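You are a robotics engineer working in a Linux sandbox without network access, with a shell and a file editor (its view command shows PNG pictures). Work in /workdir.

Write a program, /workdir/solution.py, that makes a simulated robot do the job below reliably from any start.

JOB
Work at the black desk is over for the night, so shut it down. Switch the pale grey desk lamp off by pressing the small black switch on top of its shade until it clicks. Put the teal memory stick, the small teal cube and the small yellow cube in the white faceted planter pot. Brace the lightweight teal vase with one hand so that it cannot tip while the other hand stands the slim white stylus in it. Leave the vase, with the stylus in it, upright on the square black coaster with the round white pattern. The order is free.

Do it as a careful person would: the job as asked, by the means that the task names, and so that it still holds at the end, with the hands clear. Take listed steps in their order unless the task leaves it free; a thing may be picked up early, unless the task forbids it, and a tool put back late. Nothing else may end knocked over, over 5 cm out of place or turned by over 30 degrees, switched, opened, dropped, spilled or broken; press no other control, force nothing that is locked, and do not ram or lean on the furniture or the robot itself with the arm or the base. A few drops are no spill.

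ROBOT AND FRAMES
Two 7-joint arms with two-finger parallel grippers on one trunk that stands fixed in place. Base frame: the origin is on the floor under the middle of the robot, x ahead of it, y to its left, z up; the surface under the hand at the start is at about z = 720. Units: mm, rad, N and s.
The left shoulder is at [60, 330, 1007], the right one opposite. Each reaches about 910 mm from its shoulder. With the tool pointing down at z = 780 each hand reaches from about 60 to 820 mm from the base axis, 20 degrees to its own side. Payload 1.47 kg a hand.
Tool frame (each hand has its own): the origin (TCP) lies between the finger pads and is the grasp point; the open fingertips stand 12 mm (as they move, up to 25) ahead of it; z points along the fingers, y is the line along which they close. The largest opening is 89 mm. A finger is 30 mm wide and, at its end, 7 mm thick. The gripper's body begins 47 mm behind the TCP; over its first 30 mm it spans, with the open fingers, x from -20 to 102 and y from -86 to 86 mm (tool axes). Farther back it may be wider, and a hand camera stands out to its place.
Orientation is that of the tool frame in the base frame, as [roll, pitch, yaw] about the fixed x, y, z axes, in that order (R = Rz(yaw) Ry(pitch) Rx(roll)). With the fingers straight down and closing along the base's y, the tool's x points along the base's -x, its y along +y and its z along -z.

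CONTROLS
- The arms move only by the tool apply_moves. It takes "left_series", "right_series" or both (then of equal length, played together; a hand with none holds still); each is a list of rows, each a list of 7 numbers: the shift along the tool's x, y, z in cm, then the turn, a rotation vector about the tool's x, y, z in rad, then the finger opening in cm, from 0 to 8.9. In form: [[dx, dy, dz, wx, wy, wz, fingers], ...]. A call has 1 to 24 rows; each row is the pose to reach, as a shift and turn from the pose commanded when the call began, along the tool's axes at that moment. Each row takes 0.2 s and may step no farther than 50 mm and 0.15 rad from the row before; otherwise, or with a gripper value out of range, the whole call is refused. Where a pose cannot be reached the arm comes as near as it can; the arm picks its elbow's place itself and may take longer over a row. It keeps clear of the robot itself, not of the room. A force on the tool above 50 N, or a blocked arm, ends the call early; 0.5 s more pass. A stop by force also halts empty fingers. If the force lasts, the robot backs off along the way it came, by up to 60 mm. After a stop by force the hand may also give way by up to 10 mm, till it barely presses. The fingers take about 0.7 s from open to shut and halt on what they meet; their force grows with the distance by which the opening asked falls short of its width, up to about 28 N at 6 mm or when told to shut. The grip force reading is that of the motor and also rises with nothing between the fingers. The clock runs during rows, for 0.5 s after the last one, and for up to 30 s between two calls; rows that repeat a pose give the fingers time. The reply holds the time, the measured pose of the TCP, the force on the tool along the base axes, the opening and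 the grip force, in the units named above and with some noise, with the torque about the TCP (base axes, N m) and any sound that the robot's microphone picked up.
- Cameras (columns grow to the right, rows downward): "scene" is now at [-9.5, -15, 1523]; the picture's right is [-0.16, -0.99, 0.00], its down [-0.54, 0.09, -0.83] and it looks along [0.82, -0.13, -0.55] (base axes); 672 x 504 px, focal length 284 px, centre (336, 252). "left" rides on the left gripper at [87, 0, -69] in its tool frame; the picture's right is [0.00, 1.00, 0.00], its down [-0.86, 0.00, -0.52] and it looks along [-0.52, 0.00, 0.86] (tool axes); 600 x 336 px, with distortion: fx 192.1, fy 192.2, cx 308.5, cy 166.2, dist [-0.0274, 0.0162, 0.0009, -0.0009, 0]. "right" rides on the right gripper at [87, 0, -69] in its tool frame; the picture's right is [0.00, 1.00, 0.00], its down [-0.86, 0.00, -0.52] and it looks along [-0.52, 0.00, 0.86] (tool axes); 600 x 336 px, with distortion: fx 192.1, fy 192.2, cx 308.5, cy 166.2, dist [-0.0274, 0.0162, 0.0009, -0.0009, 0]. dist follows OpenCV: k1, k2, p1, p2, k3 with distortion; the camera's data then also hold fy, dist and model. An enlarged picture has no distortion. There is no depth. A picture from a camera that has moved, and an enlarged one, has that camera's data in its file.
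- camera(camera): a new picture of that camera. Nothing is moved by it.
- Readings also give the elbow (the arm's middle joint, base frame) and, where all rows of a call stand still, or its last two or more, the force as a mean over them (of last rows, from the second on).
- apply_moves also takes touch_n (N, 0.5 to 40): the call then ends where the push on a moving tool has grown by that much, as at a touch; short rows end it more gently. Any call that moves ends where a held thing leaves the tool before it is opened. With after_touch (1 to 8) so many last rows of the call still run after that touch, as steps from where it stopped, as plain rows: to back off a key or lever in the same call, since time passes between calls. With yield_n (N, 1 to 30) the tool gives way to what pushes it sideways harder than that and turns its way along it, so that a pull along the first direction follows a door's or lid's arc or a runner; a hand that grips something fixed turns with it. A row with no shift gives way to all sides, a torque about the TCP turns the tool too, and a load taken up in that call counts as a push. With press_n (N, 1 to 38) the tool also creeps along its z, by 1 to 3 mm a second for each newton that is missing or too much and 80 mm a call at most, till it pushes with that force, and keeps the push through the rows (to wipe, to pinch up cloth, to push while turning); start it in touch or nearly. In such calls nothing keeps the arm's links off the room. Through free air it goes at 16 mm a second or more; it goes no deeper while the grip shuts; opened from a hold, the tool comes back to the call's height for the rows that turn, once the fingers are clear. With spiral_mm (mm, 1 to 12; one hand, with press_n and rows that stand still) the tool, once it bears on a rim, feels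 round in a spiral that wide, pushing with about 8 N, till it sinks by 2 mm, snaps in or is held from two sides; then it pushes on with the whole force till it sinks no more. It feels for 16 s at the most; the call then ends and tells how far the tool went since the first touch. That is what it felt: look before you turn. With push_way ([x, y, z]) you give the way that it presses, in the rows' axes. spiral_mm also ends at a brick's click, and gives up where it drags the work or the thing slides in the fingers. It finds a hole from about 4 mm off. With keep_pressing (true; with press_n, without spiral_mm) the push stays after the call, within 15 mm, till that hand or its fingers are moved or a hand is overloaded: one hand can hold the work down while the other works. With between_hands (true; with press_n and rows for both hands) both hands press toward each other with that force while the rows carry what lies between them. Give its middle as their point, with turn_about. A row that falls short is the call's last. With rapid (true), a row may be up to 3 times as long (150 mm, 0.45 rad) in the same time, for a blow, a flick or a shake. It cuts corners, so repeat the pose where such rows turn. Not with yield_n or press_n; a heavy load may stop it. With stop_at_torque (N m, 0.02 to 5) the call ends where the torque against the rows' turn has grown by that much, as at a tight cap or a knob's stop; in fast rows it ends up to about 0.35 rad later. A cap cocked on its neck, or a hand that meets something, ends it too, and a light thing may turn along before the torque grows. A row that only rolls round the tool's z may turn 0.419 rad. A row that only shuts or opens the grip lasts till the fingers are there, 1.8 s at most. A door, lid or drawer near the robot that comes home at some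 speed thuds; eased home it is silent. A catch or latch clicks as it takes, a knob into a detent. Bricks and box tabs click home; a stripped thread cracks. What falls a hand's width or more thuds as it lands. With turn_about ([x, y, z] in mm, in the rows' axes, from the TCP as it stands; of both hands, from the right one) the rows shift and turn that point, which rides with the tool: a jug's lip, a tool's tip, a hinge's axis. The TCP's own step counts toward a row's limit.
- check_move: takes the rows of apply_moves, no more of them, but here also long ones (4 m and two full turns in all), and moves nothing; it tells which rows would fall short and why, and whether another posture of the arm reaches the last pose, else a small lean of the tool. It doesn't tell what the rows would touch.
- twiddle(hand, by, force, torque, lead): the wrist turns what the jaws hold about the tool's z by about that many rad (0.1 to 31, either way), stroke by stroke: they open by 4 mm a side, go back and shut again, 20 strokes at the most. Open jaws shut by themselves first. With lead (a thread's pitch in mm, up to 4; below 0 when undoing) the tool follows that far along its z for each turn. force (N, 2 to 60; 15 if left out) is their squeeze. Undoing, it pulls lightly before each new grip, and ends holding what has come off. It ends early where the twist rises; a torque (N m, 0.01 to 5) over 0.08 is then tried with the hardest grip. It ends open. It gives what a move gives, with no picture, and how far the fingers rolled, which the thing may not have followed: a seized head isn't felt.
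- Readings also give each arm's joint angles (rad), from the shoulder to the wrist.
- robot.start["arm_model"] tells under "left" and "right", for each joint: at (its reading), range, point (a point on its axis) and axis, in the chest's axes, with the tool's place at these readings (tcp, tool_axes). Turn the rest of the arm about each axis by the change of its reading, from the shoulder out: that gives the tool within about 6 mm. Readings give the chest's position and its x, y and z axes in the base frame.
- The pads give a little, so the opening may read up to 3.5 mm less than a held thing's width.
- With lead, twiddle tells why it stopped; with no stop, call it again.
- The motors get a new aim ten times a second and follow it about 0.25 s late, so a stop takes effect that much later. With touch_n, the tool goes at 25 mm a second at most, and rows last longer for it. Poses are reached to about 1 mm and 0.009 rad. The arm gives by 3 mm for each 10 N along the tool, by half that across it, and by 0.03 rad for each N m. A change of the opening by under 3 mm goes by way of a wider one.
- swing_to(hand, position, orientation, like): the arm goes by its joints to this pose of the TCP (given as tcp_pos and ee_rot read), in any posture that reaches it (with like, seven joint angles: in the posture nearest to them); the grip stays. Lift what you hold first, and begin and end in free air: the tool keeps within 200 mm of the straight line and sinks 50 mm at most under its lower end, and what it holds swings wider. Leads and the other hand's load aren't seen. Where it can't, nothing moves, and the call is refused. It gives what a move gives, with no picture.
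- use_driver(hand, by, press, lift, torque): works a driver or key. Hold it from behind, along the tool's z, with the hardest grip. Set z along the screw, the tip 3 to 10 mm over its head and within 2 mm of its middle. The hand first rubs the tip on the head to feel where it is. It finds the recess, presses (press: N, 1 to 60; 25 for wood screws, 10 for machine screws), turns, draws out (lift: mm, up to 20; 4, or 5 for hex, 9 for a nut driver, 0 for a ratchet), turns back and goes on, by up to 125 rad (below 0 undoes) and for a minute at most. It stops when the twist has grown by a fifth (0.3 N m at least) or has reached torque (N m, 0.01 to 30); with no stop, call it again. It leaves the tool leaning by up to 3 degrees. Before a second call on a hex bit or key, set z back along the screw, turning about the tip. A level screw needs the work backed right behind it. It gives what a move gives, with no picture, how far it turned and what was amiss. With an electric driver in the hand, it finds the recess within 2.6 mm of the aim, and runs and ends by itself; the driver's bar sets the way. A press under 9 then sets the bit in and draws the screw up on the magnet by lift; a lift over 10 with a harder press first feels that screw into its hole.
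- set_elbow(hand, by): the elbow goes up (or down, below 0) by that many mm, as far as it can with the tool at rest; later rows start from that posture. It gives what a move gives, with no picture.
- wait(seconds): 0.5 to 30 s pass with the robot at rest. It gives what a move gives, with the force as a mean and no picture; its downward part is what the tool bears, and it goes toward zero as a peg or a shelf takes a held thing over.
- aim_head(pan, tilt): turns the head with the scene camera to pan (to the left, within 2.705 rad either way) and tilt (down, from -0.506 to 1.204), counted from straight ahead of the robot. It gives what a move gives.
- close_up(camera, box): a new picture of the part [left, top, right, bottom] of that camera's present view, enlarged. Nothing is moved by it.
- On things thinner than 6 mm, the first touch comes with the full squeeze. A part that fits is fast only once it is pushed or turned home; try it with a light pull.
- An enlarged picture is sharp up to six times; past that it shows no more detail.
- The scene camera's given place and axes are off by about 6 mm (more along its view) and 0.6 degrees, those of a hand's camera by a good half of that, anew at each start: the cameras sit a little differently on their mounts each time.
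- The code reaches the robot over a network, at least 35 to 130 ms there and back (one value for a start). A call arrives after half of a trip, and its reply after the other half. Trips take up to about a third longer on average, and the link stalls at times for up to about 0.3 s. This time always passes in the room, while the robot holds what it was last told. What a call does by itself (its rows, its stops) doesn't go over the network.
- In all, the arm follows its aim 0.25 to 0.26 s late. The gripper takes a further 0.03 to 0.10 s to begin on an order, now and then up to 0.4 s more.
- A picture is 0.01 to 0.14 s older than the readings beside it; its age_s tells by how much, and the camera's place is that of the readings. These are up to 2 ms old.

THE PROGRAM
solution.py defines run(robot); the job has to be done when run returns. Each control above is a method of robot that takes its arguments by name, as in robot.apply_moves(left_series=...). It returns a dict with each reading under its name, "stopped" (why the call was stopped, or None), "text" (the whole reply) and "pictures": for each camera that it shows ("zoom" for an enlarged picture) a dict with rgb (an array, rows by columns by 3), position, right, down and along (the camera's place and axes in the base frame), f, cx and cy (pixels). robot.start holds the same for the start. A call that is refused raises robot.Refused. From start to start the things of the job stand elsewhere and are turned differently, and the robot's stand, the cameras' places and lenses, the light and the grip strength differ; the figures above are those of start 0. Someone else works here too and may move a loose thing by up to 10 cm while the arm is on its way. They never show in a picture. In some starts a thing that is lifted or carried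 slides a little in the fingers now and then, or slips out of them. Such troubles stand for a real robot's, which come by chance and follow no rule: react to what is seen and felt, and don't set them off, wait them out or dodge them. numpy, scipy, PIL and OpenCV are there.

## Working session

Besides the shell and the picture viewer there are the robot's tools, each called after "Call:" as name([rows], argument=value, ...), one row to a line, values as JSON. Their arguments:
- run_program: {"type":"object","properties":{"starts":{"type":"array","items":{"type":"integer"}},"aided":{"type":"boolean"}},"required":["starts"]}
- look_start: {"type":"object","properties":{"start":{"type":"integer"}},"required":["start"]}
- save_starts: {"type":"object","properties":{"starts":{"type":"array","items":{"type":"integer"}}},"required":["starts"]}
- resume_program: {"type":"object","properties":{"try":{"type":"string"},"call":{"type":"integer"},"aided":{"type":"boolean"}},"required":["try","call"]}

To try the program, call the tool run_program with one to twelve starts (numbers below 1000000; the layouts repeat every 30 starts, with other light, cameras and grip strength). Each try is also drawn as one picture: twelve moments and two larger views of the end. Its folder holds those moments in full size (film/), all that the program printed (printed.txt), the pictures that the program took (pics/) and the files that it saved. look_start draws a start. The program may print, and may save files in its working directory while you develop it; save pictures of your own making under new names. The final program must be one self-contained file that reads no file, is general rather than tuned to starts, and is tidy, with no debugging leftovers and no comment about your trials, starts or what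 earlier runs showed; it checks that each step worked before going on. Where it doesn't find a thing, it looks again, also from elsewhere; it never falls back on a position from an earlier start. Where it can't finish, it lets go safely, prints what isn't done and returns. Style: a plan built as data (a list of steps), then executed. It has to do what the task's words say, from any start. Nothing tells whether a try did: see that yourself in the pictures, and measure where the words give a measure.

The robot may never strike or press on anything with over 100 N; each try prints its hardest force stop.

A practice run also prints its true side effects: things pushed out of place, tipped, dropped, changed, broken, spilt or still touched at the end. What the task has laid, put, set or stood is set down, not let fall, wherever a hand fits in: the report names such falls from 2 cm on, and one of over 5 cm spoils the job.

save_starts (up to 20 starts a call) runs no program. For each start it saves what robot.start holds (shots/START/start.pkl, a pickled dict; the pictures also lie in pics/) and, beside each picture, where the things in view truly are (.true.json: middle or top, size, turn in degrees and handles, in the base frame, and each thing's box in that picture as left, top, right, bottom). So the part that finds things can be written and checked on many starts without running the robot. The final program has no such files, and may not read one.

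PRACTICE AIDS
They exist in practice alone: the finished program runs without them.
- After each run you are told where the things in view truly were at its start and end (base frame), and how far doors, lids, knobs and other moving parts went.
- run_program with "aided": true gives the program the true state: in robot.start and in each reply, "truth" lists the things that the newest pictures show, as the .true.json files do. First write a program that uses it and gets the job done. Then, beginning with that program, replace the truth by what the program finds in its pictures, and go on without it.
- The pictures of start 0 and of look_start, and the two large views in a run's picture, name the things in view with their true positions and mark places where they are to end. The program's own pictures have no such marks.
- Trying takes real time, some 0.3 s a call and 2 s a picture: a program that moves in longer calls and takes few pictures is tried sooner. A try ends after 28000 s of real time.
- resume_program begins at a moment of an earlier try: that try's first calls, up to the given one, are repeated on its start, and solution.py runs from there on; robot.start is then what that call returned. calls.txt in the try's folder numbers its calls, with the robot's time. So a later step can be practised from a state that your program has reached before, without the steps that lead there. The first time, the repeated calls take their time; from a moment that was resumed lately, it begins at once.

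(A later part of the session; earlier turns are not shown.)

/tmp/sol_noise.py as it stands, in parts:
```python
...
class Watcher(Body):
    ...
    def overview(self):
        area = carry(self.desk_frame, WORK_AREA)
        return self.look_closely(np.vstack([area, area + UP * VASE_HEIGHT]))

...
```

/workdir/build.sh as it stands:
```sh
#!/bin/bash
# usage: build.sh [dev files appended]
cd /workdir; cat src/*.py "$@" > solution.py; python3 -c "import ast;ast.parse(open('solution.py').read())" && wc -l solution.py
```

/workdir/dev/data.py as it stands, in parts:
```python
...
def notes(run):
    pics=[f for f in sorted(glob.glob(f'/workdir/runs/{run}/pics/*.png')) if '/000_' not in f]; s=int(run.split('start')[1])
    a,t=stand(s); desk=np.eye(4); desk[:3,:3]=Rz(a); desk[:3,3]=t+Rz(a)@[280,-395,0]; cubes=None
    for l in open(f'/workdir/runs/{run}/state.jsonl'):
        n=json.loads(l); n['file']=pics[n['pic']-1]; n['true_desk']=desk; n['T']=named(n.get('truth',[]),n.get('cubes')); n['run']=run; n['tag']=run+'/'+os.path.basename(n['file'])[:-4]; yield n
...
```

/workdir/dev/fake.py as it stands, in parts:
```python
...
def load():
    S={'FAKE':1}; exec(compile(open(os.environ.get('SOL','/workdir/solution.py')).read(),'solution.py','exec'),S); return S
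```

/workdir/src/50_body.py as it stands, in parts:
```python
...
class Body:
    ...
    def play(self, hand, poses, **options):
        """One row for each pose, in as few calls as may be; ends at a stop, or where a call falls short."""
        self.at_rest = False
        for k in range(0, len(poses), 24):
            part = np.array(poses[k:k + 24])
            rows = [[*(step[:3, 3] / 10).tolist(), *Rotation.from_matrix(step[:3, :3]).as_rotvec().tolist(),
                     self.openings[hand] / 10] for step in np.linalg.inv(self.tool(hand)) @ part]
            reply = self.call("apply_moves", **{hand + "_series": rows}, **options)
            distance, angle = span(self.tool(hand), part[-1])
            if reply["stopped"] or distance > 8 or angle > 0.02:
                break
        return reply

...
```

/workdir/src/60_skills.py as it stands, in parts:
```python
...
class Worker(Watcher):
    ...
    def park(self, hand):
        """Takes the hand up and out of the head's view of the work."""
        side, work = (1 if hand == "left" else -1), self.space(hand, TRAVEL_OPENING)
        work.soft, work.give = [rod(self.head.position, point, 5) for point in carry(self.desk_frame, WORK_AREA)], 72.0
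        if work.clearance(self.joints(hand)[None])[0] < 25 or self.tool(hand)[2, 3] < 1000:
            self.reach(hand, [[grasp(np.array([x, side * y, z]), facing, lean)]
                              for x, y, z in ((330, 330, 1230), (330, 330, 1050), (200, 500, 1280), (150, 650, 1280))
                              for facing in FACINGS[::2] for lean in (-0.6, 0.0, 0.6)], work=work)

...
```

```bash
cd /workdir; export OMP_NUM_THREADS=1 OPENBLAS_NUM_THREADS=1 SOL=/tmp/sol_noise.py; NOISE=1 python3 -W ignore dev/offline.py 28 >/dev/null & NOISE=4 python3 -W ignore dev/offline.py 15 > /dev/null; wait; grep -n -B14 -A3 -m1 "FALLS" /tmp/off28.txt | cut -c1-170; grep -n -B3 -A14 "Setback" /tmp/off28.txt | cut -c1-170; echo; grep -n -B3 -A2 "TIGHT\|Setback" /tmp/off15.txt | cut -c1-170 | head -50
```

```text
86-  [65] t=98.0 (0+0s) apply r8 [330.0, -330.0, 1050.0] F=[-0.5, -0.5, 1.1] w=24.0 q=[2.4, 0.8, -2.7, 2.4, 0.3, 1.5, -2.1]  
87-  [66] close_up scene pic 14
88-== stand_stylus
89-== carry_vase [356. -92. 720.]
90-  [67] t=99.5 (5+0s) apply r5 [435.6, -260.8, 907.8] F=[-0.5, -0.5, 1.1] w=24.0 q=[2.0, -0.0, -1.8, 2.2, -0.0, 1.3, -1.3]  
91-  [68] t=104.4 (0+0s) apply r22 [515.2, -245.1, 850.9] F=[-0.5, -0.5, 1.1] w=24.0 q=[2.4, -0.0, -2.1, 2.6, -2.0, 0.6, 2.5]  
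92-  [69] t=105.1 (0+0s) apply r1 [515.2, -245.1, 850.9] F=[-0.5, -0.5, 1.1] w=89.0 q=[2.4, -0.0, -2.1, 2.6, -2.0, 0.6, 2.5]  
93-  [70] camera right pic 15
94-  [71] t=106.6 (0+0s) apply r5 [568.4, -264.5, 809.8] F=[-0.5, -0.5, 1.1] w=89.0 q=[2.5, -0.4, -2.2, 2.4, -2.2, 0.8, 2.4]  
95-  [72] t=107.9 (0+0s) apply r4 [568.4, -264.5, 787.8] F=[-0.5, -0.5, 1.1] w=89.0 q=[2.5, -0.5, -2.3, 2.4, -2.3, 0.9, 2.5]  
96-  [73] t=108.6 (0+0s) apply r1 [568.4, -264.5, 787.8] F=[-0.5, -0.5, 1.1] w=83 q=[2.5, -0.5, -2.3, 2.4, -2.3, 0.9, 2.5]  
97-  [74] t=109.7 (0+0s) apply r3 [568.4, -264.5, 805.8] F=[-0.5, -0.5, 1.1] w=83 q=[2.5, -0.4, -2.2, 2.4, -2.2, 0.8, 2.4]  
98-  [75] t=111.2 (0+0s) apply r5 [470.0, -262.7, 805.8] F=[-0.5, -0.5, 1.1] w=83 q=[2.5, -0.2, -2.1, 2.7, -1.9, 0.9, 2.6]  
99-  [76] t=113.1 (0+0s) apply r7 [346.2, -238.1, 805.8] F=[-0.5, -0.5, 1.1] w=83 q=[2.7, 0.1, -1.8, 2.8, -1.2, 0.9, 2.7]  
100:  FALLS SHORT right [ 351. -154.  806.] [ 3.03 -0.54 -1.97  2.44 -1.22  1.56  2.87]
101-  FALLS SHORT right [ 352. -132.  806.] [ 3.03 -0.7  -1.94  2.34 -1.25  1.71  2.92]
102-  FALLS SHORT right [ 353. -111.  806.] [ 3.03 -0.86 -1.89  2.24 -1.28  1.86  2.96]
103-  FALLS SHORT right [355. -90. 806.] [ 3.03 -1.02 -1.84  2.13 -1.32  2.01  3.  ]
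102-  FALLS SHORT right [ 353. -111.  806.] [ 3.03 -0.86 -1.89  2.24 -1.28  1.86  2.96]
103-  FALLS SHORT right [355. -90. 806.] [ 3.03 -1.02 -1.84  2.13 -1.32  2.01  3.  ]
104-  [77] t=115.0 (0+0s) apply r7 [375.6, -122.1, 805.8] F=[-0.5, -0.5, 1.1] w=83 q=[3.0, -1.0, -1.8, 2.1, -1.3, 2.0, 3.0]  
105:Setback: the right hand did not arrive: None.
106-== recover
107-== put_vase_aside
108-  [78] t=115.7 (0+0s) apply r1 [375.6, -122.1, 805.8] F=[-0.5, -0.5, 1.1] w=83 q=[3.0, -1.0, -1.8, 2.1, -1.3, 2.0, 3.0]  
109-  FALLS SHORT right [ 376. -122.  800.] [ 3.03 -1.04 -1.85  2.13 -1.34  2.01  3.01]
110-  FALLS SHORT right [ 376. -122.  798.] [ 3.03 -1.04 -1.85  2.13 -1.34  2.02  3.02]
111-  FALLS SHORT right [ 376. -122.  796.] [ 3.03 -1.05 -1.85  2.13 -1.35  2.02  3.02]
112-  FALLS SHORT right [ 376. -122.  794.] [ 3.03 -1.06 -1.85  2.13 -1.35  2.02  3.02]
113-  FALLS SHORT right [ 376. -122.  792.] [ 3.03 -1.07 -1.85  2.13 -1.36  2.03  3.02]
114-  FALLS SHORT right [ 376. -122.  790.] [ 3.03 -1.08 -1.85  2.13 -1.37  2.03  3.03]
115-  FALLS SHORT right [ 376. -122.  788.] [ 3.03 -1.09 -1.85  2.13 -1.37  2.04  3.03]
116-  FALLS SHORT right [ 376. -122.  786.] [ 3.03 -1.1  -1.85  2.12 -1.38  2.04  3.03]
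117-  FALLS SHORT right [ 376. -122.  784.] [ 3.03 -1.11 -1.86  2.12 -1.39  2.04  3.03]
118-  FALLS SHORT right [ 376. -122.  782.] [ 3.03 -1.12 -1.86  2.12 -1.39  2.05  3.03]
119-  FALLS SHORT right [ 376. -122.  780.] [ 3.03 -1.13 -1.86  2.12 -1.4   2.05  3.03]

113-  [89] t=131.2 (0+0s) apply r17 [434.3, -147.0, 1012.0] F=[0.3, -0.1, 0.0] w=8 q=[0.6, 0.6, 0.5, 1.7, -1.1, 2.3, 2.6]  
114-== brace_vase 
115-  [90] t=131.9 (0+0s) apply l1 [327.3, 330.5, 1229.4] F=[0.2, 0.6, 0.4] w=40.0 q=[1.5, -0.9, -0.6, 1.7, -0.5, 2.2, -2.3]  
116:Setback: the hands cannot both get to the vase.
117-== recover
118-== put_aside
--
121-  [93] t=139.6 (0+0s) apply r24 [419.2, 7.3, 865.6] F=[0.3, -0.1, 0.0] w=8 q=[0.1, 0.5, 1.0, 2.0, -0.9, 1.2, -0.6]  
122-  [94] t=141.9 (0+0s) apply r9 [343.3, 44.3, 788.3] F=[0.3, -0.1, 0.0] w=8 q=[-0.2, 0.7, 1.2, 2.2, -0.9, 0.9, -1.6]  
123-  [95] t=142.8 (0+0s) apply r2 [343.3, 44.3, 768.3] F=[0.3, -0.1, 0.0] w=8 q=[-0.2, 0.8, 1.1, 2.2, -1.0, 0.9, -1.6]  
124:   TIGHT right -5 [343.  44. 740.] bench 51
125-  [96] t=145.7 (0+0s) apply r12 [343.3, 44.3, 740.3] F=[0.3, -0.1, 0.0] w=8 q=[-0.1, 0.8, 1.1, 2.2, -1.0, 0.8, -1.5]  
126:   TIGHT right -5 [343.  44. 740.] bench 51
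127-  [97] t=146.4 (0+0s) apply r1 [343.3, 44.3, 740.3] F=[0.3, -0.1, 0.0] w=20.0 q=[-0.1, 0.8, 1.1, 2.2, -1.0, 0.8, -1.5]  
128-  [98] t=147.7 (0+0s) apply r4 [343.3, 44.3, 800.3] F=[0.3, -0.1, 0.0] w=20.0 q=[-0.2, 0.7, 1.2, 2.2, -0.9, 0.9, -1.6]  
```

```bash
cd /workdir && ./build.sh && md5sum solution.py && grep -c "practice\|truth" solution.py
```

```text
2053 solution.py
ab011f74266bb17a766af508afcdb550  solution.py
0
```

Call:
run_program(starts=[274,270,272,273,275,276,278,279,281,282,283,288])

```text
start 274: the program ran to its end; ended at 300 s after 150 calls; force stops 0; side effects: none; picture: runs/032_start274/film.png
truly, at the start (base frame, mm): memory stick middle [314.0, -79.0, 724.0], turned -63.0 degrees; printed planter middle [563.0, -40.0, 752.0], turned -78.0 degrees; test cube middle [311.0, 88.0, 731.0], turned -170.0 degrees; test cube middle [599.0, 47.0, 731.0], turned -21.0 degrees; printed vase middle [467.0, -217.0, 780.0], turned -17.0 degrees; stylus middle [412.0, -65.0, 724.0], turned 92.0 degrees; coaster middle [672.0, 3.0, 722.0], turned 175.0 degrees; nozzle box middle [398.0, -475.0, 1074.0], turned -86.0 degrees; masking tape roll middle [525.0, -515.0, 1080.0], turned -90.0 degrees; laptop middle [653.0, 256.0, 949.0], turned -102.0 degrees
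truly, at the end (base frame, mm): memory stick middle [563.0, -40.0, 772.0], turned -170.0 degrees; printed planter middle [563.0, -40.0, 752.0], turned -78.0 degrees; test cube middle [563.0, -39.0, 757.0], turned -9.0 degrees; printed vase middle [673.0, 6.0, 784.0], turned -136.0 degrees; stylus middle [672.0, 4.0, 811.0], turned 30.0 degrees; coaster middle [672.0, 3.0, 722.0], turned 175.0 degrees; nozzle box middle [398.0, -475.0, 1074.0], turned -86.0 degrees; masking tape roll middle [525.0, -515.0, 1080.0], turned -90.0 degrees; mouse middle [462.0, 311.0, 745.0], turned -104.0 degrees; laptop middle [653.0, 256.0, 949.0], turned -102.0 degrees; mouse pad middle [450.0, 263.0, 721.0], turned -101.0 degrees; magnet clip middle [612.0, 362.0, 818.0], turned -102.0 degrees; magnet clip middle [574.0, 183.0, 818.0], turned -102.0 degrees; snack wrapper middle [410.0, 570.0, 723.0]; laptop stand middle [673.0, 252.0, 869.0], turned -102.0 degrees; laptop lid middle [758.0, 234.0, 1131.0], turned to 113.0 degrees (shut 0.0, open 130.0)
truly, parts that move: desk lamp head turns from -25 (shut) to 30 (open) degrees: 28 at the start, 28 to 28.2 on the way, 28.2 at the end; desk lamp arm turns from -40 (shut) to 10 (open) degrees: -25 at the start, -25.1 to -25 on the way, -25.1 at the end; filament printer print head slides from 0 (shut) to 200 (open) mm: 0.2 at the start, 0.2 to 0.2 on the way, 0.2 at the end; desk lamp switch slides from 0 (shut) to 2 (open) mm: -0 at the start, -0 to 1.5 on the way, -0 at the end; desk down button slides from 0 (shut) to 2 (open) mm: -0 at the start, -0 to -0 on the way, -0 at the end; desk up button slides from 0 (shut) to 2 (open) mm: -0 at the start, -0 to -0 on the way, -0 at the end; powered speaker volume dial turns from 0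 (shut) to 210 (open) degrees: 0 at the start, 0 to 0 on the way, 0 at the end; game console power button slides from 0 (shut) to 2 (open) mm: -0 at the start, -0 to -0 on the way, -0 at the end
The desk is shut down.

start 270: the program ran to its end; ended at 292 s after 145 calls; force stops 0; side effects: none; picture: runs/032_start270/film.png
truly, at the start (base frame, mm): memory stick middle [425.0, -111.0, 724.0], turned -102.0 degrees; printed planter middle [654.0, -98.0, 752.0], turned 104.0 degrees; test cube middle [302.0, -164.0, 731.0], turned -117.0 degrees; test cube middle [539.0, -99.0, 731.0], turned -95.0 degrees; printed vase middle [551.0, -315.0, 780.0], turned -164.0 degrees; stylus middle [407.0, -230.0, 724.0], turned 81.0 degrees; coaster middle [640.0, -210.0, 722.0], turned -90.0 degrees; nozzle box middle [398.0, -575.0, 1074.0], turned -86.0 degrees; masking tape roll middle [525.0, -615.0, 1080.0], turned -90.0 degrees
truly, at the end (base frame, mm): memory stick middle [654.0, -91.0, 772.0], turned -120.0 degrees; printed planter middle [655.0, -97.0, 752.0], turned 103.0 degrees; test cube middle [656.0, -87.0, 757.0], turned -113.0 degrees; printed vase middle [642.0, -210.0, 784.0], turned -164.0 degrees; stylus middle [639.0, -204.0, 811.0], turned -64.0 degrees; coaster middle [640.0, -210.0, 722.0], turned -90.0 degrees; nozzle box middle [398.0, -575.0, 1074.0], turned -86.0 degrees; masking tape roll middle [525.0, -615.0, 1080.0], turned -90.0 degrees; mouse middle [462.0, 211.0, 745.0], turned -104.0 degrees; snack wrapper middle [410.0, 470.0, 723.0]; magnet clip middle [612.0, 262.0, 818.0], turned -102.0 degrees; desk up button middle [276.0, -264.0, 688.0], slid to -0.0 (shut 0.0, open 2.0); desk down button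 middle [276.0, -242.0, 688.0], slid to -0.0 (shut 0.0, open 2.0); laptop middle [653.0, 156.0, 949.0], turned -102.0 degrees; mouse pad middle [450.0, 163.0, 721.0], turned -101.0 degrees; magnet clip middle [574.0, 83.0, 818.0], turned -102.0 degrees
truly, parts that move: desk lamp head turns from -25 (shut) to 30 (open) degrees: 28 at the start, 28 to 28.1 on the way, 28.1 at the end; filament printer print head slides from 0 (shut) to 200 (open) mm: 0.2 at the start, 0.2 to 0.2 on the way, 0.2 at the end; desk lamp switch slides from 0 (shut) to 2 (open) mm: -0 at the start, -0 to 1.4 on the way, -0 at the end; desk lamp arm turns from -40 (shut) to 10 (open) degrees: -25 at the start, -25.2 to -25 on the way, -25.2 at the end; powered speaker volume dial turns from 0 (shut) to 210 (open) degrees: 0 at the start, 0 to 0 on the way, 0 at the end; desk up button slides from 0 (shut) to 2 (open) mm: -0 at the start, -0 to -0 on the way, -0 at the end; desk down button slides from 0 (shut) to 2 (open) mm: -0 at the start, -0 to -0 on the way, -0 at the end; game console power button slides from 0 (shut) to 2 (open) mm: -0 at the start, -0 to -0 on the way, -0 at the end
The desk is shut down.

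start 272: the program ran to its end; ended at 339 s after 156 calls; force stops 0; side effects: none; picture: runs/032_start272/film.png
truly, at the start (base frame, mm): memory stick middle [309.0, -105.0, 724.0], turned 67.0 degrees; printed planter middle [536.0, -49.0, 752.0], turned -96.0 degrees; test cube middle [353.0, 34.0, 731.0], turned 85.0 degrees; test cube middle [426.0, -157.0, 731.0], turned 168.0 degrees; printed vase middle [340.0, -306.0, 780.0], turned -172.0 degrees; stylus middle [404.0, -10.0, 724.0], turned -98.0 degrees; coaster middle [590.0, -160.0, 722.0], turned -90.0 degrees; nozzle box middle [348.0, -525.0, 1074.0], turned -86.0 degrees; masking tape roll middle [475.0, -565.0, 1080.0], turned -90.0 degrees; laptop middle [603.0, 206.0, 949.0], turned -102.0 degrees; laptop lid middle [708.0, 184.0, 1131.0], turned to 113.0 degrees (shut 0.0, open 130.0); filament printer print head middle [709.0, -545.0, 1331.0], slid to 0.2 (shut 0.0, open 200.0)
truly, at the end (base frame, mm): memory stick middle [553.0, -60.0, 750.0], turned -36.0 degrees; printed planter middle [534.0, -48.0, 752.0], turned -95.0 degrees; test cube middle [540.0, -51.0, 735.0], turned -36.0 degrees; printed vase middle [594.0, -159.0, 784.0], turned -56.0 degrees; stylus middle [599.0, -158.0, 811.0], turned 19.0 degrees; coaster middle [590.0, -160.0, 722.0], turned -90.0 degrees; nozzle box middle [348.0, -525.0, 1074.0], turned -86.0 degrees; masking tape roll middle [475.0, -565.0, 1080.0], turned -90.0 degrees; laptop middle [603.0, 206.0, 949.0], turned -102.0 degrees; magnet clip middle [562.0, 312.0, 818.0], turned -102.0 degrees; mouse middle [412.0, 261.0, 745.0], turned -104.0 degrees; mouse pad middle [400.0, 213.0, 721.0], turned -101.0 degrees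; magnet clip middle [524.0, 133.0, 818.0], turned -102.0 degrees; snack wrapper middle [360.0, 520.0, 723.0]; desk up button middle [226.0, -214.0, 688.0], slid to -0.0 (shut 0.0, open 2.0); desk down button middle [226.0, -192.0, 688.0], slid to -0.0 (shut 0.0, open 2.0)
truly, parts that move: laptop lid turns from 0 (shut) to 130 (open) degrees: 113 at the start, 113 to 113 on the way, 113 at the end; filament printer print head slides from 0 (shut) to 200 (open) mm: 0.2 at the start, 0.2 to 0.2 on the way, 0.2 at the end; desk lamp head turns from -25 (shut) to 30 (open) degrees: 28 at the start, 28 to 28.3 on the way, 28.3 at the end; desk lamp switch slides from 0 (shut) to 2 (open) mm: -0 at the start, -0 to 1.4 on the way, -0 at the end; desk lamp arm turns from -40 (shut) to 10 (open) degrees: -25 at the start, -25.3 to -25 on the way, -25.3 at the end; desk down button slides from 0 (shut) to 2 (open) mm: -0 at the start, -0 to -0 on the way, -0 at the end; desk up button slides from 0 (shut) to 2 (open) mm: -0 at the start, -0 to -0 on the way, -0 at the end; powered speaker volume dial turns from 0 (shut) to 210 (open) degrees: 0 at the start, 0 to 0 on the way, 0 at the end
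Setback: the vase slides in the fingers.
Setback: the right hand did not arrive: stopped in row 14 (right hand): the held thing left the tool; the commanded pose is now the measured one.
The desk is shut down.

start 273: the program ran to its end; ended at 278 s after 135 calls; force stops 0; side effects: none; picture: runs/032_start273/film.png
truly, at the start (base frame, mm): memory stick middle [346.0, -4.0, 724.0], turned -132.0 degrees; printed planter middle [696.0, -102.0, 752.0], turned 93.0 degrees; test cube middle [379.0, -99.0, 731.0], turned -30.0 degrees; test cube middle [438.0, -146.0, 731.0], turned -144.0 degrees; printed vase middle [497.0, -325.0, 780.0], turned -170.0 degrees; stylus middle [321.0, -220.0, 724.0], turned 81.0 degrees; coaster middle [624.0, -224.0, 722.0], turned 162.0 degrees; nozzle box middle [398.0, -575.0, 1074.0], turned -86.0 degrees; masking tape roll middle [525.0, -615.0, 1080.0], turned -90.0 degrees
truly, at the end (base frame, mm): memory stick middle [704.0, -99.0, 750.0], turned -160.0 degrees; printed planter middle [696.0, -102.0, 752.0], turned 93.0 degrees; printed vase middle [625.0, -223.0, 784.0], turned -151.0 degrees; stylus middle [628.0, -228.0, 811.0], turned 107.0 degrees; coaster middle [624.0, -224.0, 722.0], turned 162.0 degrees; nozzle box middle [398.0, -575.0, 1074.0], turned -86.0 degrees; masking tape roll middle [525.0, -615.0, 1080.0], turned -90.0 degrees; mouse middle [462.0, 211.0, 745.0], turned -104.0 degrees; snack wrapper middle [410.0, 470.0, 723.0]; desk up button middle [276.0, -264.0, 688.0], slid to -0.0 (shut 0.0, open 2.0); magnet clip middle [612.0, 262.0, 818.0], turned -102.0 degrees; desk down button middle [276.0, -242.0, 688.0], slid to -0.0 (shut 0.0, open 2.0); laptop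 middle [653.0, 156.0, 949.0], turned -102.0 degrees; mouse pad middle [450.0, 163.0, 721.0], turned -101.0 degrees; magnet clip middle [574.0, 83.0, 818.0], turned -102.0 degrees
truly, parts that move: desk lamp head turns from -25 (shut) to 30 (open) degrees: 28 at the start, 28 to 28 on the way, 28 at the end; filament printer print head slides from 0 (shut) to 200 (open) mm: 0.2 at the start, 0.2 to 0.2 on the way, 0.2 at the end; desk lamp switch slides from 0 (shut) to 2 (open) mm: -0 at the start, -0 to 1.5 on the way, -0 at the end; desk lamp arm turns from -40 (shut) to 10 (open) degrees: -25 at the start, -25.1 to -25 on the way, -25.1 at the end; powered speaker volume dial turns from 0 (shut) to 210 (open) degrees: 0 at the start, 0 to 0 on the way, 0 at the end; desk up button slides from 0 (shut) to 2 (open) mm: -0 at the start, -0 to -0 on the way, -0 at the end; desk down button slides from 0 (shut) to 2 (open) mm: -0 at the start, -0 to -0 on the way, -0 at the end; game console power button slides from 0 (shut) to 2 (open) mm: -0 at the start, -0 to -0 on the way, -0 at the end
The desk is shut down.

start 275: the program ran to its end; ended at 310 s after 141 calls; force stops 0; side effects: none; picture: runs/032_start275/film.png
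truly, at the start (base frame, mm): memory stick middle [358.0, -89.0, 724.0], turned 39.0 degrees; printed planter middle [557.0, -100.0, 752.0], turned -37.0 degrees; test cube middle [307.0, -151.0, 731.0], turned 168.0 degrees; test cube middle [313.0, -211.0, 731.0], turned -51.0 degrees; printed vase middle [457.0, -283.0, 780.0], turned 31.0 degrees; stylus middle [502.0, -211.0, 724.0], turned -180.0 degrees; coaster middle [640.0, -210.0, 722.0], turned -90.0 degrees; nozzle box middle [398.0, -575.0, 1074.0], turned -86.0 degrees; masking tape roll middle [525.0, -615.0, 1080.0], turned -90.0 degrees
truly, at the end (base frame, mm): memory stick middle [557.0, -100.0, 772.0], turned 20.0 degrees; printed planter middle [557.0, -100.0, 752.0], turned -37.0 degrees; test cube middle [554.0, -92.0, 757.0], turned -172.0 degrees; printed vase middle [640.0, -210.0, 784.0], turned -11.0 degrees; stylus middle [646.0, -208.0, 811.0], turned -162.0 degrees; coaster middle [640.0, -210.0, 722.0], turned -90.0 degrees; nozzle box middle [398.0, -575.0, 1074.0], turned -86.0 degrees; mouse middle [462.0, 211.0, 745.0], turned -104.0 degrees; snack wrapper middle [410.0, 470.0, 723.0]; magnet clip middle [612.0, 262.0, 818.0], turned -102.0 degrees; masking tape roll middle [525.0, -615.0, 1080.0], turned -90.0 degrees; laptop middle [653.0, 156.0, 949.0], turned -102.0 degrees; mouse pad middle [450.0, 163.0, 721.0], turned -101.0 degrees; magnet clip middle [574.0, 83.0, 818.0], turned -102.0 degrees
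truly, parts that move: desk lamp head turns from -25 (shut) to 30 (open) degrees: 28 at the start, 28 to 28 on the way, 28 at the end; filament printer print head slides from 0 (shut) to 200 (open) mm: 0.2 at the start, 0.2 to 0.2 on the way, 0.2 at the end; desk lamp switch slides from 0 (shut) to 2 (open) mm: -0 at the start, -0 to 1.3 on the way, -0 at the end; desk lamp arm turns from -40 (shut) to 10 (open) degrees: -25 at the start, -25.1 to -25 on the way, -25.1 at the end; powered speaker volume dial turns from 0 (shut) to 210 (open) degrees: 0 at the start, 0 to 0 on the way, 0 at the end; desk down button slides from 0 (shut) to 2 (open) mm: -0 at the start, -0 to -0 on the way, -0 at the end; desk up button slides from 0 (shut) to 2 (open) mm: -0 at the start, -0 to -0 on the way, -0 at the end; game console power button slides from 0 (shut) to 2 (open) mm: -0 at the start, -0 to -0 on the way, -0 at the end
Setback: the stylus is not to be seen where it was.
The desk is shut down.

start 276: the program ran to its end; ended at 269 s after 136 calls; force stops 0; side effects: none; picture: runs/032_start276/film.png
truly, at the start (base frame, mm): memory stick middle [413.0, 98.0, 724.0], turned -15.0 degrees; printed planter middle [521.0, -106.0, 752.0], turned -93.0 degrees; test cube middle [348.0, 25.0, 733.0], turned 105.0 degrees; test cube middle [404.0, -140.0, 731.0], turned -13.0 degrees; printed vase middle [510.0, -228.0, 780.0], turned 136.0 degrees; stylus middle [338.0, -223.0, 729.0], turned -86.0 degrees; coaster middle [640.0, -110.0, 722.0], turned -90.0 degrees; nozzle box middle [398.0, -475.0, 1074.0], turned -86.0 degrees; masking tape roll middle [525.0, -515.0, 1080.0], turned -90.0 degrees; laptop middle [653.0, 256.0, 949.0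], turned -102.0 degrees
truly, at the end (base frame, mm): memory stick middle [520.0, -108.0, 772.0], turned -70.0 degrees; printed planter middle [521.0, -107.0, 752.0], turned -94.0 degrees; test cube middle [521.0, -108.0, 757.0], turned 60.0 degrees; printed vase middle [645.0, -110.0, 784.0], turned 154.0 degrees; stylus middle [643.0, -116.0, 811.0], turned 83.0 degrees; coaster middle [640.0, -110.0, 722.0], turned -90.0 degrees; nozzle box middle [398.0, -475.0, 1074.0], turned -86.0 degrees; masking tape roll middle [525.0, -515.0, 1080.0], turned -90.0 degrees; mouse middle [462.0, 311.0, 745.0], turned -104.0 degrees; laptop middle [653.0, 256.0, 949.0], turned -102.0 degrees; mouse pad middle [450.0, 263.0, 721.0], turned -101.0 degrees; magnet clip middle [612.0, 362.0, 818.0], turned -102.0 degrees; magnet clip middle [574.0, 183.0, 818.0], turned -102.0 degrees; snack wrapper middle [410.0, 570.0, 723.0]; laptop stand middle [673.0, 252.0, 869.0], turned -102.0 degrees; laptop lid middle [758.0, 234.0, 1131.0], turned to 113.0 degrees (shut 0.0, open 130.0)
truly, parts that move: desk lamp head turns from -25 (shut) to 30 (open) degrees: 28 at the start, 28 to 29.6 on the way, 29.6 at the end; filament printer print head slides from 0 (shut) to 200 (open) mm: 0.2 at the start, 0.2 to 0.2 on the way, 0.2 at the end; desk lamp arm turns from -40 (shut) to 10 (open) degrees: -25 at the start, -25 to -24.4 on the way, -24.4 at the end; desk lamp switch slides from 0 (shut) to 2 (open) mm: -0 at the start, -0 to 1.4 on the way, -0 at the end; desk down button slides from 0 (shut) to 2 (open) mm: -0 at the start, -0 to -0 on the way, -0 at the end; desk up button slides from 0 (shut) to 2 (open) mm: -0 at the start, -0 to -0 on the way, -0 at the end; powered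 speaker volume dial turns from 0 (shut) to 210 (open) degrees: 0 at the start, 0 to 0 on the way, 0 at the end; game console power button slides from 0 (shut) to 2 (open) mm: -0 at the start, -0 to -0 on the way, -0 at the end
The desk is shut down.

start 278: the program ran to its end; ended at 273 s after 134 calls; force stops 0; side effects: none; picture: runs/032_start278/film.png
truly, at the start (base frame, mm): memory stick middle [408.0, -46.0, 724.0], turned -123.0 degrees; printed planter middle [619.0, -120.0, 752.0], turned 96.0 degrees; test cube middle [380.0, -141.0, 731.0], turned -35.0 degrees; test cube middle [456.0, -210.0, 731.0], turned 135.0 degrees; printed vase middle [316.0, -245.0, 780.0], turned 87.0 degrees; stylus middle [302.0, -14.0, 724.0], turned 85.0 degrees; coaster middle [640.0, -237.0, 722.0], turned 174.0 degrees; nozzle box middle [398.0, -525.0, 1074.0], turned -86.0 degrees; masking tape roll middle [525.0, -565.0, 1080.0], turned -90.0 degrees; laptop middle [653.0, 206.0, 949.0], turned -102.0 degrees
truly, at the end (base frame, mm): memory stick middle [618.0, -122.0, 772.0], turned -110.0 degrees; printed planter middle [618.0, -119.0, 752.0], turned 96.0 degrees; test cube middle [618.0, -120.0, 757.0], turned 130.0 degrees; printed vase middle [640.0, -237.0, 784.0], turned 67.0 degrees; stylus middle [640.0, -242.0, 811.0], turned -102.0 degrees; coaster middle [640.0, -237.0, 722.0], turned 174.0 degrees; masking tape roll middle [525.0, -565.0, 1080.0], turned -90.0 degrees; mouse middle [462.0, 261.0, 745.0], turned -104.0 degrees; laptop middle [653.0, 206.0, 949.0], turned -102.0 degrees; magnet clip middle [612.0, 312.0, 818.0], turned -102.0 degrees; mouse pad middle [450.0, 213.0, 721.0], turned -101.0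 degrees; desk up button middle [276.0, -214.0, 688.0], slid to -0.0 (shut 0.0, open 2.0); snack wrapper middle [410.0, 520.0, 723.0]; magnet clip middle [574.0, 133.0, 818.0], turned -102.0 degrees; desk down button middle [276.0, -192.0, 688.0], slid to -0.0 (shut 0.0, open 2.0)
truly, parts that move: desk lamp head turns from -25 (shut) to 30 (open) degrees: 28 at the start, 28 to 28.4 on the way, 28.4 at the end; filament printer print head slides from 0 (shut) to 200 (open) mm: 0.2 at the start, 0.2 to 0.2 on the way, 0.2 at the end; laptop lid turns from 0 (shut) to 130 (open) degrees: 113 at the start, 113 to 113 on the way, 113 at the end; desk lamp switch slides from 0 (shut) to 2 (open) mm: -0 at the start, -0 to 1.1 on the way, -0 at the end; desk lamp arm turns from -40 (shut) to 10 (open) degrees: -25 at the start, -25 to -24.8 on the way, -24.9 at the end; desk down button slides from 0 (shut) to 2 (open) mm: -0 at the start, -0 to -0 on the way, -0 at the end; desk up button slides from 0 (shut) to 2 (open) mm: -0 at the start, -0 to -0 on the way, -0 at the end; powered speaker volume dial turns from 0 (shut) to 210 (open) degrees: 0 at the start, 0 to 0 on the way, 0 at the end
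The desk is shut down.

start 279: the program ran to its end; ended at 267 s after 138 calls; force stops 0; side effects: none; picture: runs/032_start279/film.png
truly, at the start (base frame, mm): memory stick middle [339.0, -50.0, 724.0], turned 22.0 degrees; printed planter middle [453.0, -74.0, 752.0], turned -114.0 degrees; test cube middle [407.0, 9.0, 731.0], turned -49.0 degrees; test cube middle [265.0, -61.0, 731.0], turned 37.0 degrees; printed vase middle [437.0, -230.0, 780.0], turned -162.0 degrees; stylus middle [288.0, -224.0, 724.0], turned 123.0 degrees; coaster middle [594.0, -214.0, 722.0], turned -177.0 degrees; nozzle box middle [348.0, -525.0, 1074.0], turned -86.0 degrees; masking tape roll middle [475.0, -565.0, 1080.0], turned -90.0 degrees; laptop middle [603.0, 206.0, 949.0], turned -102.0 degrees; laptop lid middle [708.0, 184.0, 1131.0], turned to 113.0 degrees (shut 0.0, open 130.0); filament printer print head middle [709.0, -545.0, 1331.0], slid to 0.2 (shut 0.0, open 200.0)
truly, at the end (base frame, mm): memory stick middle [453.0, -73.0, 772.0], turned -51.0 degrees; printed planter middle [453.0, -74.0, 752.0], turned -114.0 degrees; test cube middle [452.0, -73.0, 757.0], turned 10.0 degrees; printed vase middle [597.0, -210.0, 784.0], turned 58.0 degrees; stylus middle [592.0, -211.0, 811.0], turned -172.0 degrees; coaster middle [594.0, -214.0, 722.0], turned -177.0 degrees; masking tape roll middle [475.0, -565.0, 1080.0], turned -90.0 degrees; laptop middle [603.0, 206.0, 949.0], turned -102.0 degrees; magnet clip middle [562.0, 312.0, 818.0], turned -102.0 degrees; mouse middle [412.0, 261.0, 745.0], turned -104.0 degrees; mouse pad middle [400.0, 213.0, 721.0], turned -101.0 degrees; magnet clip middle [524.0, 133.0,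 818.0], turned -102.0 degrees; snack wrapper middle [360.0, 520.0, 723.0]; desk up button middle [226.0, -214.0, 688.0], slid to -0.0 (shut 0.0, open 2.0); desk down button middle [226.0, -192.0, 688.0], slid to -0.0 (shut 0.0, open 2.0); laptop lid middle [708.0, 184.0, 1131.0], turned to 113.0 degrees (shut 0.0, open 130.0)
truly, parts that move: laptop lid turns from 0 (shut) to 130 (open) degrees: 113 at the start, 113 to 113 on the way, 113 at the end; filament printer print head slides from 0 (shut) to 200 (open) mm: 0.2 at the start, 0.2 to 0.2 on the way, 0.2 at the end; desk lamp head turns from -25 (shut) to 30 (open) degrees: 28 at the start, 28 to 28 on the way, 28 at the end; desk lamp switch slides from 0 (shut) to 2 (open) mm: -0 at the start, -0 to 1.5 on the way, -0 at the end; desk lamp arm turns from -40 (shut) to 10 (open) degrees: -25 at the start, -25 to -25 on the way, -25 at the end; desk down button slides from 0 (shut) to 2 (open) mm: -0 at the start, -0 to -0 on the way, -0 at the end; desk up button slides from 0 (shut) to 2 (open) mm: -0 at the start, -0 to -0 on the way, -0 at the end; powered speaker volume dial turns from 0 (shut) to 210 (open) degrees: 0 at the start, 0 to 0 on the way, 0 at the end
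The desk is shut down.

start 281: the program ran to its end; ended at 353 s after 160 calls; force stops 0; side effects: none; picture: runs/032_start281/film.png
truly, at the start (base frame, mm): memory stick middle [411.0, -137.0, 724.0], turned -10.0 degrees; printed planter middle [576.0, -93.0, 752.0], turned -22.0 degrees; test cube middle [331.0, -29.0, 731.0], turned 11.0 degrees; test cube middle [404.0, -33.0, 731.0], turned 76.0 degrees; printed vase middle [536.0, -319.0, 780.0], turned -94.0 degrees; stylus middle [326.0, -259.0, 724.0], turned -131.0 degrees; coaster middle [640.0, -210.0, 722.0], turned -90.0 degrees; nozzle box middle [398.0, -575.0, 1074.0], turned -86.0 degrees; masking tape roll middle [525.0, -615.0, 1080.0], turned -90.0 degrees
truly, at the end (base frame, mm): memory stick middle [584.0, -101.0, 744.0], turned -137.0 degrees; printed planter middle [578.0, -86.0, 752.0], turned -22.0 degrees; test cube middle [579.0, -71.0, 735.0], turned 63.0 degrees; printed vase middle [640.0, -213.0, 784.0], turned -96.0 degrees; stylus middle [642.0, -218.0, 811.0], turned -80.0 degrees; coaster middle [640.0, -210.0, 722.0], turned -90.0 degrees; nozzle box middle [398.0, -575.0, 1074.0], turned -86.0 degrees; mouse middle [462.0, 211.0, 745.0], turned -104.0 degrees; snack wrapper middle [410.0, 470.0, 723.0]; magnet clip middle [612.0, 262.0, 818.0], turned -102.0 degrees; masking tape roll middle [525.0, -615.0, 1080.0], turned -90.0 degrees; laptop middle [653.0, 156.0, 949.0], turned -102.0 degrees; mouse pad middle [450.0, 163.0, 721.0], turned -101.0 degrees; magnet clip middle [574.0, 83.0, 818.0], turned -102.0 degrees
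truly, parts that move: desk lamp head turns from -25 (shut) to 30 (open) degrees: 28 at the start, 28 to 28.1 on the way, 28.1 at the end; filament printer print head slides from 0 (shut) to 200 (open) mm: 0.2 at the start, 0.2 to 0.2 on the way, 0.2 at the end; desk lamp switch slides from 0 (shut) to 2 (open) mm: -0 at the start, -0 to 1.4 on the way, -0 at the end; desk lamp arm turns from -40 (shut) to 10 (open) degrees: -25 at the start, -25.2 to -25 on the way, -25.2 at the end; powered speaker volume dial turns from 0 (shut) to 210 (open) degrees: 0 at the start, 0 to 0 on the way, 0 at the end; desk down button slides from 0 (shut) to 2 (open) mm: -0 at the start, -0 to -0 on the way, -0 at the end; desk up button slides from 0 (shut) to 2 (open) mm: -0 at the start, -0 to -0 on the way, -0 at the end; game console power button slides from 0 (shut) to 2 (open) mm: -0 at the start, -0 to -0 on the way, -0 at the end
The desk is shut down.

start 282: the program ran to its end; ended at 304 s after 137 calls; force stops 0; side effects: none; picture: runs/032_start282/film.png
truly, at the start (base frame, mm): memory stick middle [434.0, -10.0, 724.0], turned -24.0 degrees; printed planter middle [559.0, -8.0, 752.0], turned -92.0 degrees; test cube middle [355.0, -55.0, 731.0], turned 178.0 degrees; test cube middle [436.0, 75.0, 731.0], turned -122.0 degrees; printed vase middle [496.0, -170.0, 780.0], turned 117.0 degrees; stylus middle [379.0, -259.0, 724.0], turned 31.0 degrees; coaster middle [640.0, -110.0, 722.0], turned -90.0 degrees; nozzle box middle [398.0, -475.0, 1074.0], turned -86.0 degrees; masking tape roll middle [525.0, -515.0, 1080.0], turned -90.0 degrees; laptop middle [653.0, 256.0, 949.0], turned -102.0 degrees
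truly, at the end (base frame, mm): memory stick middle [557.0, -10.0, 772.0], turned -39.0 degrees; printed planter middle [559.0, -10.0, 752.0], turned -93.0 degrees; test cube middle [559.0, -3.0, 757.0], turned 10.0 degrees; printed vase middle [641.0, -111.0, 784.0], turned 78.0 degrees; stylus middle [646.0, -114.0, 811.0], turned -35.0 degrees; coaster middle [640.0, -110.0, 722.0], turned -90.0 degrees; nozzle box middle [398.0, -475.0, 1074.0], turned -86.0 degrees; masking tape roll middle [525.0, -515.0, 1080.0], turned -90.0 degrees; mouse middle [462.0, 311.0, 745.0], turned -104.0 degrees; laptop middle [653.0, 256.0, 949.0], turned -102.0 degrees; mouse pad middle [450.0, 263.0, 721.0], turned -101.0 degrees; magnet clip middle [612.0, 362.0, 818.0], turned -102.0 degrees; magnet clip middle [574.0, 183.0, 818.0], turned -102.0 degrees; desk up button middle [276.0, -164.0, 688.0], slid to -0.0 (shut 0.0, open 2.0); desk down button middle [276.0, -142.0, 688.0], slid to -0.0 (shut 0.0, open 2.0); snack wrapper middle [410.0, 570.0, 723.0]
truly, parts that move: desk lamp head turns from -25 (shut) to 30 (open) degrees: 28 at the start, 28 to 28 on the way, 28 at the end; filament printer print head slides from 0 (shut) to 200 (open) mm: 0.2 at the start, 0.2 to 0.2 on the way, 0.2 at the end; desk lamp arm turns from -40 (shut) to 10 (open) degrees: -25 at the start, -25.1 to -25 on the way, -25.1 at the end; desk lamp switch slides from 0 (shut) to 2 (open) mm: -0 at the start, -0 to 1.4 on the way, -0 at the end; powered speaker volume dial turns from 0 (shut) to 210 (open) degrees: 0 at the start, 0 to 0 on the way, 0 at the end; desk down button slides from 0 (shut) to 2 (open) mm: -0 at the start, -0 to -0 on the way, -0 at the end; desk up button slides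 from 0 (shut) to 2 (open) mm: -0 at the start, -0 to -0 on the way, -0 at the end; game console power button slides from 0 (shut) to 2 (open) mm: -0 at the start, -0 to -0 on the way, -0 at the end
The desk is shut down.

start 283: the program ran to its end; ended at 308 s after 147 calls; force stops 0; side effects: none; picture: runs/032_start283/film.png
truly, at the start (base frame, mm): memory stick middle [409.0, 57.0, 724.0], turned 135.0 degrees; printed planter middle [675.0, 0.0, 752.0], turned 5.0 degrees; test cube middle [249.0, -50.0, 731.0], turned 27.0 degrees; test cube middle [340.0, -15.0, 731.0], turned 133.0 degrees; printed vase middle [532.0, -245.0, 780.0], turned -53.0 degrees; stylus middle [362.0, -211.0, 724.0], turned 111.0 degrees; coaster middle [523.0, -51.0, 722.0], turned 23.0 degrees; nozzle box middle [348.0, -475.0, 1074.0], turned -86.0 degrees; masking tape roll middle [475.0, -515.0, 1080.0], turned -90.0 degrees; laptop middle [603.0, 256.0, 949.0], turned -102.0 degrees; laptop lid middle [708.0, 234.0, 1131.0], turned to 113.0 degrees (shut 0.0, open 130.0); filament printer power button middle [528.0, -680.0, 1089.0], slid to -0.0 (shut 0.0, open 2.0); filament printer print head middle [709.0, -495.0, 1331.0], slid to 0.2 (shut 0.0, open 200.0)
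truly, at the end (base frame, mm): memory stick middle [680.0, -1.0, 772.0], turned -168.0 degrees; printed planter middle [673.0, -1.0, 752.0], turned 6.0 degrees; test cube middle [686.0, -1.0, 757.0], turned -178.0 degrees; printed vase middle [526.0, -51.0, 784.0], turned -51.0 degrees; stylus middle [532.0, -51.0, 811.0], turned -4.0 degrees; coaster middle [523.0, -51.0, 722.0], turned 23.0 degrees; nozzle box middle [348.0, -475.0, 1074.0], turned -86.0 degrees; masking tape roll middle [475.0, -515.0, 1080.0], turned -90.0 degrees; laptop middle [603.0, 256.0, 949.0], turned -102.0 degrees; mouse middle [412.0, 311.0, 745.0], turned -104.0 degrees; magnet clip middle [562.0, 362.0, 818.0], turned -102.0 degrees; magnet clip middle [524.0, 183.0, 818.0], turned -102.0 degrees; mouse pad middle [400.0, 263.0, 721.0], turned -101.0 degrees; laptop lid middle [708.0, 234.0, 1131.0], turned to 113.0 degrees (shut 0.0, open 130.0); laptop stand middle [623.0, 252.0, 869.0], turned -102.0 degrees; snack wrapper middle [360.0, 570.0, 723.0]
truly, parts that move: laptop lid turns from 0 (shut) to 130 (open) degrees: 113 at the start, 113 to 113 on the way, 113 at the end; filament printer power button slides from 0 (shut) to 2 (open) mm: -0 at the start, -0 to -0 on the way, -0 at the end; filament printer print head slides from 0 (shut) to 200 (open) mm: 0.2 at the start, 0.2 to 0.2 on the way, 0.2 at the end; desk lamp head turns from -25 (shut) to 30 (open) degrees: 28 at the start, 28 to 28.1 on the way, 28.1 at the end; desk lamp arm turns from -40 (shut) to 10 (open) degrees: -25 at the start, -25.1 to -25 on the way, -25.1 at the end; desk lamp switch slides from 0 (shut) to 2 (open) mm: -0 at the start, -0 to 1.4 on the way, -0 at the end; desk down button slides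 from 0 (shut) to 2 (open) mm: -0 at the start, -0 to -0 on the way, -0 at the end; desk up button slides from 0 (shut) to 2 (open) mm: -0 at the start, -0 to -0 on the way, -0 at the end
Setback: the stylus slipped out of the right hand.
The desk is shut down.

start 288: the program ran to its end; ended at 278 s after 136 calls; force stops 0; side effects: none; picture: runs/032_start288/film.png
truly, at the start (base frame, mm): memory stick middle [282.0, -5.0, 724.0], turned 76.0 degrees; printed planter middle [331.0, -95.0, 752.0], turned 90.0 degrees; test cube middle [403.0, -78.0, 731.0], turned 5.0 degrees; test cube middle [378.0, -35.0, 731.0], turned -99.0 degrees; printed vase middle [510.0, -278.0, 780.0], turned -78.0 degrees; stylus middle [367.0, -271.0, 724.0], turned -110.0 degrees; coaster middle [553.0, -136.0, 722.0], turned 162.0 degrees; nozzle box middle [348.0, -525.0, 1074.0], turned -86.0 degrees; masking tape roll middle [475.0, -565.0, 1080.0], turned -90.0 degrees; laptop middle [603.0, 206.0, 949.0], turned -102.0 degrees; laptop lid middle [708.0, 184.0, 1131.0], turned to 113.0 degrees (shut 0.0, open 130.0); filament printer print head middle [709.0, -545.0, 1331.0], slid to 0.2 (shut 0.0, open 200.0)
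truly, at the end (base frame, mm): memory stick middle [328.0, -94.0, 772.0], turned 161.0 degrees; printed planter middle [331.0, -95.0, 752.0], turned 91.0 degrees; test cube middle [328.0, -93.0, 735.0], turned -98.0 degrees; test cube middle [330.0, -95.0, 757.0], turned -72.0 degrees; printed vase middle [552.0, -134.0, 784.0], turned -78.0 degrees; stylus middle [554.0, -139.0, 811.0], turned 105.0 degrees; coaster middle [553.0, -136.0, 722.0], turned 162.0 degrees; nozzle box middle [348.0, -525.0, 1074.0], turned -86.0 degrees; masking tape roll middle [475.0, -565.0, 1080.0], turned -90.0 degrees; laptop middle [603.0, 206.0, 949.0], turned -102.0 degrees; magnet clip middle [562.0, 312.0, 818.0], turned -102.0 degrees; mouse middle [412.0, 261.0, 745.0], turned -104.0 degrees; mouse pad middle [400.0, 213.0, 721.0], turned -101.0 degrees; magnet clip middle [524.0, 133.0, 818.0], turned -102.0 degrees; snack wrapper middle [360.0, 520.0, 723.0]; desk up button middle [226.0, -214.0, 688.0], slid to -0.0 (shut 0.0, open 2.0)
truly, parts that move: laptop lid turns from 0 (shut) to 130 (open) degrees: 113 at the start, 113 to 113 on the way, 113 at the end; filament printer print head slides from 0 (shut) to 200 (open) mm: 0.2 at the start, 0.2 to 0.2 on the way, 0.2 at the end; desk lamp head turns from -25 (shut) to 30 (open) degrees: 28 at the start, 28 to 28 on the way, 28 at the end; desk lamp switch slides from 0 (shut) to 2 (open) mm: -0 at the start, -0 to 1.6 on the way, -0 at the end; desk lamp arm turns from -40 (shut) to 10 (open) degrees: -25 at the start, -25 to -25 on the way, -25 at the end; desk down button slides from 0 (shut) to 2 (open) mm: -0 at the start, -0 to -0 on the way, -0 at the end; desk up button slides from 0 (shut) to 2 (open)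 mm: -0 at the start, -0 to -0 on the way, -0 at the end; powered speaker volume dial turns from 0 (shut) to 210 (open) degrees: 0 at the start, 0 to 0 on the way, 0 at the end
The desk is shut down.
```

```bash
cd /workdir && cat > dev/verify.py <<'EOF'
"verify.py batch: for each try, the lamp before/after, the three looks into the planter, and the last overview."
import cv2,numpy as np,glob,sys,json,re
rows=[]
for r in sorted(glob.glob(f'/workdir/runs/{sys.argv[1]}_start*')):
    calls=[l.split() for l in open(r+'/calls.txt') if l[0].isdigit()]
    pics=[f for f in sorted(glob.glob(r+'/pics/*.png')) if '/000_' not in f]
    at=[k for k,c in enumerate(calls) if c[3] in('camera','close_up')]
    names=[c[3] for c in calls]; t=[float(c[1]) for c in calls]
    J=[json.load(open(f[:-3]+'json')) for f in pics]
    lamp=[f for f,j in zip(pics,J) if 'right' in f and j['position'][2]>1400][-2:]
    looks=[f for f,k,j in zip(pics,at,J) if 'right' in f and 880<j['position'][2]<960 and names[k-4:k]==['apply_moves']*4 and t[k-2]-t[k-3]<1.4 and t[k-3]-t[k-4]>1.5 and t[k-1]-t[k-2]<3.2]
    left=[f for f in pics if 'left' in f][-1]; last=[f for f in pics if 'zoom' in f][-1]
    H=168; tiles=[cv2.resize(cv2.imread(f)[:,130:470],(170,H)) for f in lamp]
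    tiles+=[cv2.imread(f)[30:30+H,230:400] for f in looks[-3:]]+[np.zeros((H,170,3),np.uint8)]*max(0,3-len(looks))
    tiles+=[cv2.resize(cv2.imread(left)[:,130:470],(170,H)),cv2.resize(cv2.imread(last)[20:330,200:620],(228,H))]
    row=np.hstack(tiles); cv2.putText(row,r.split('start')[1],(3,16),0,.6,(0,0,255),2); rows.append(row)
for k in range(0,len(rows),6): cv2.imwrite(f'/tmp/verify{k//6}.png',np.vstack(rows[k:k+6]))
EOF
python3 dev/verify.py 032; cat runs/032_start272/pics/001_left.json | head -c 300
```

```text
{"position": [240.4, 330.3, 1298.6], "right": [0.0001, 1.0, -0.0017], "down": [0.856, 0.0007, 0.517], "along": [0.517, -0.0015, -0.856], "f": 192.1, "cx": 308.5, "cy": 166.2, "fy": 192.2, "dist": [-0.0274, 0.0162, 0.0009, -0.0009, 0], "model": "radial", "age_s": 0.028}
```

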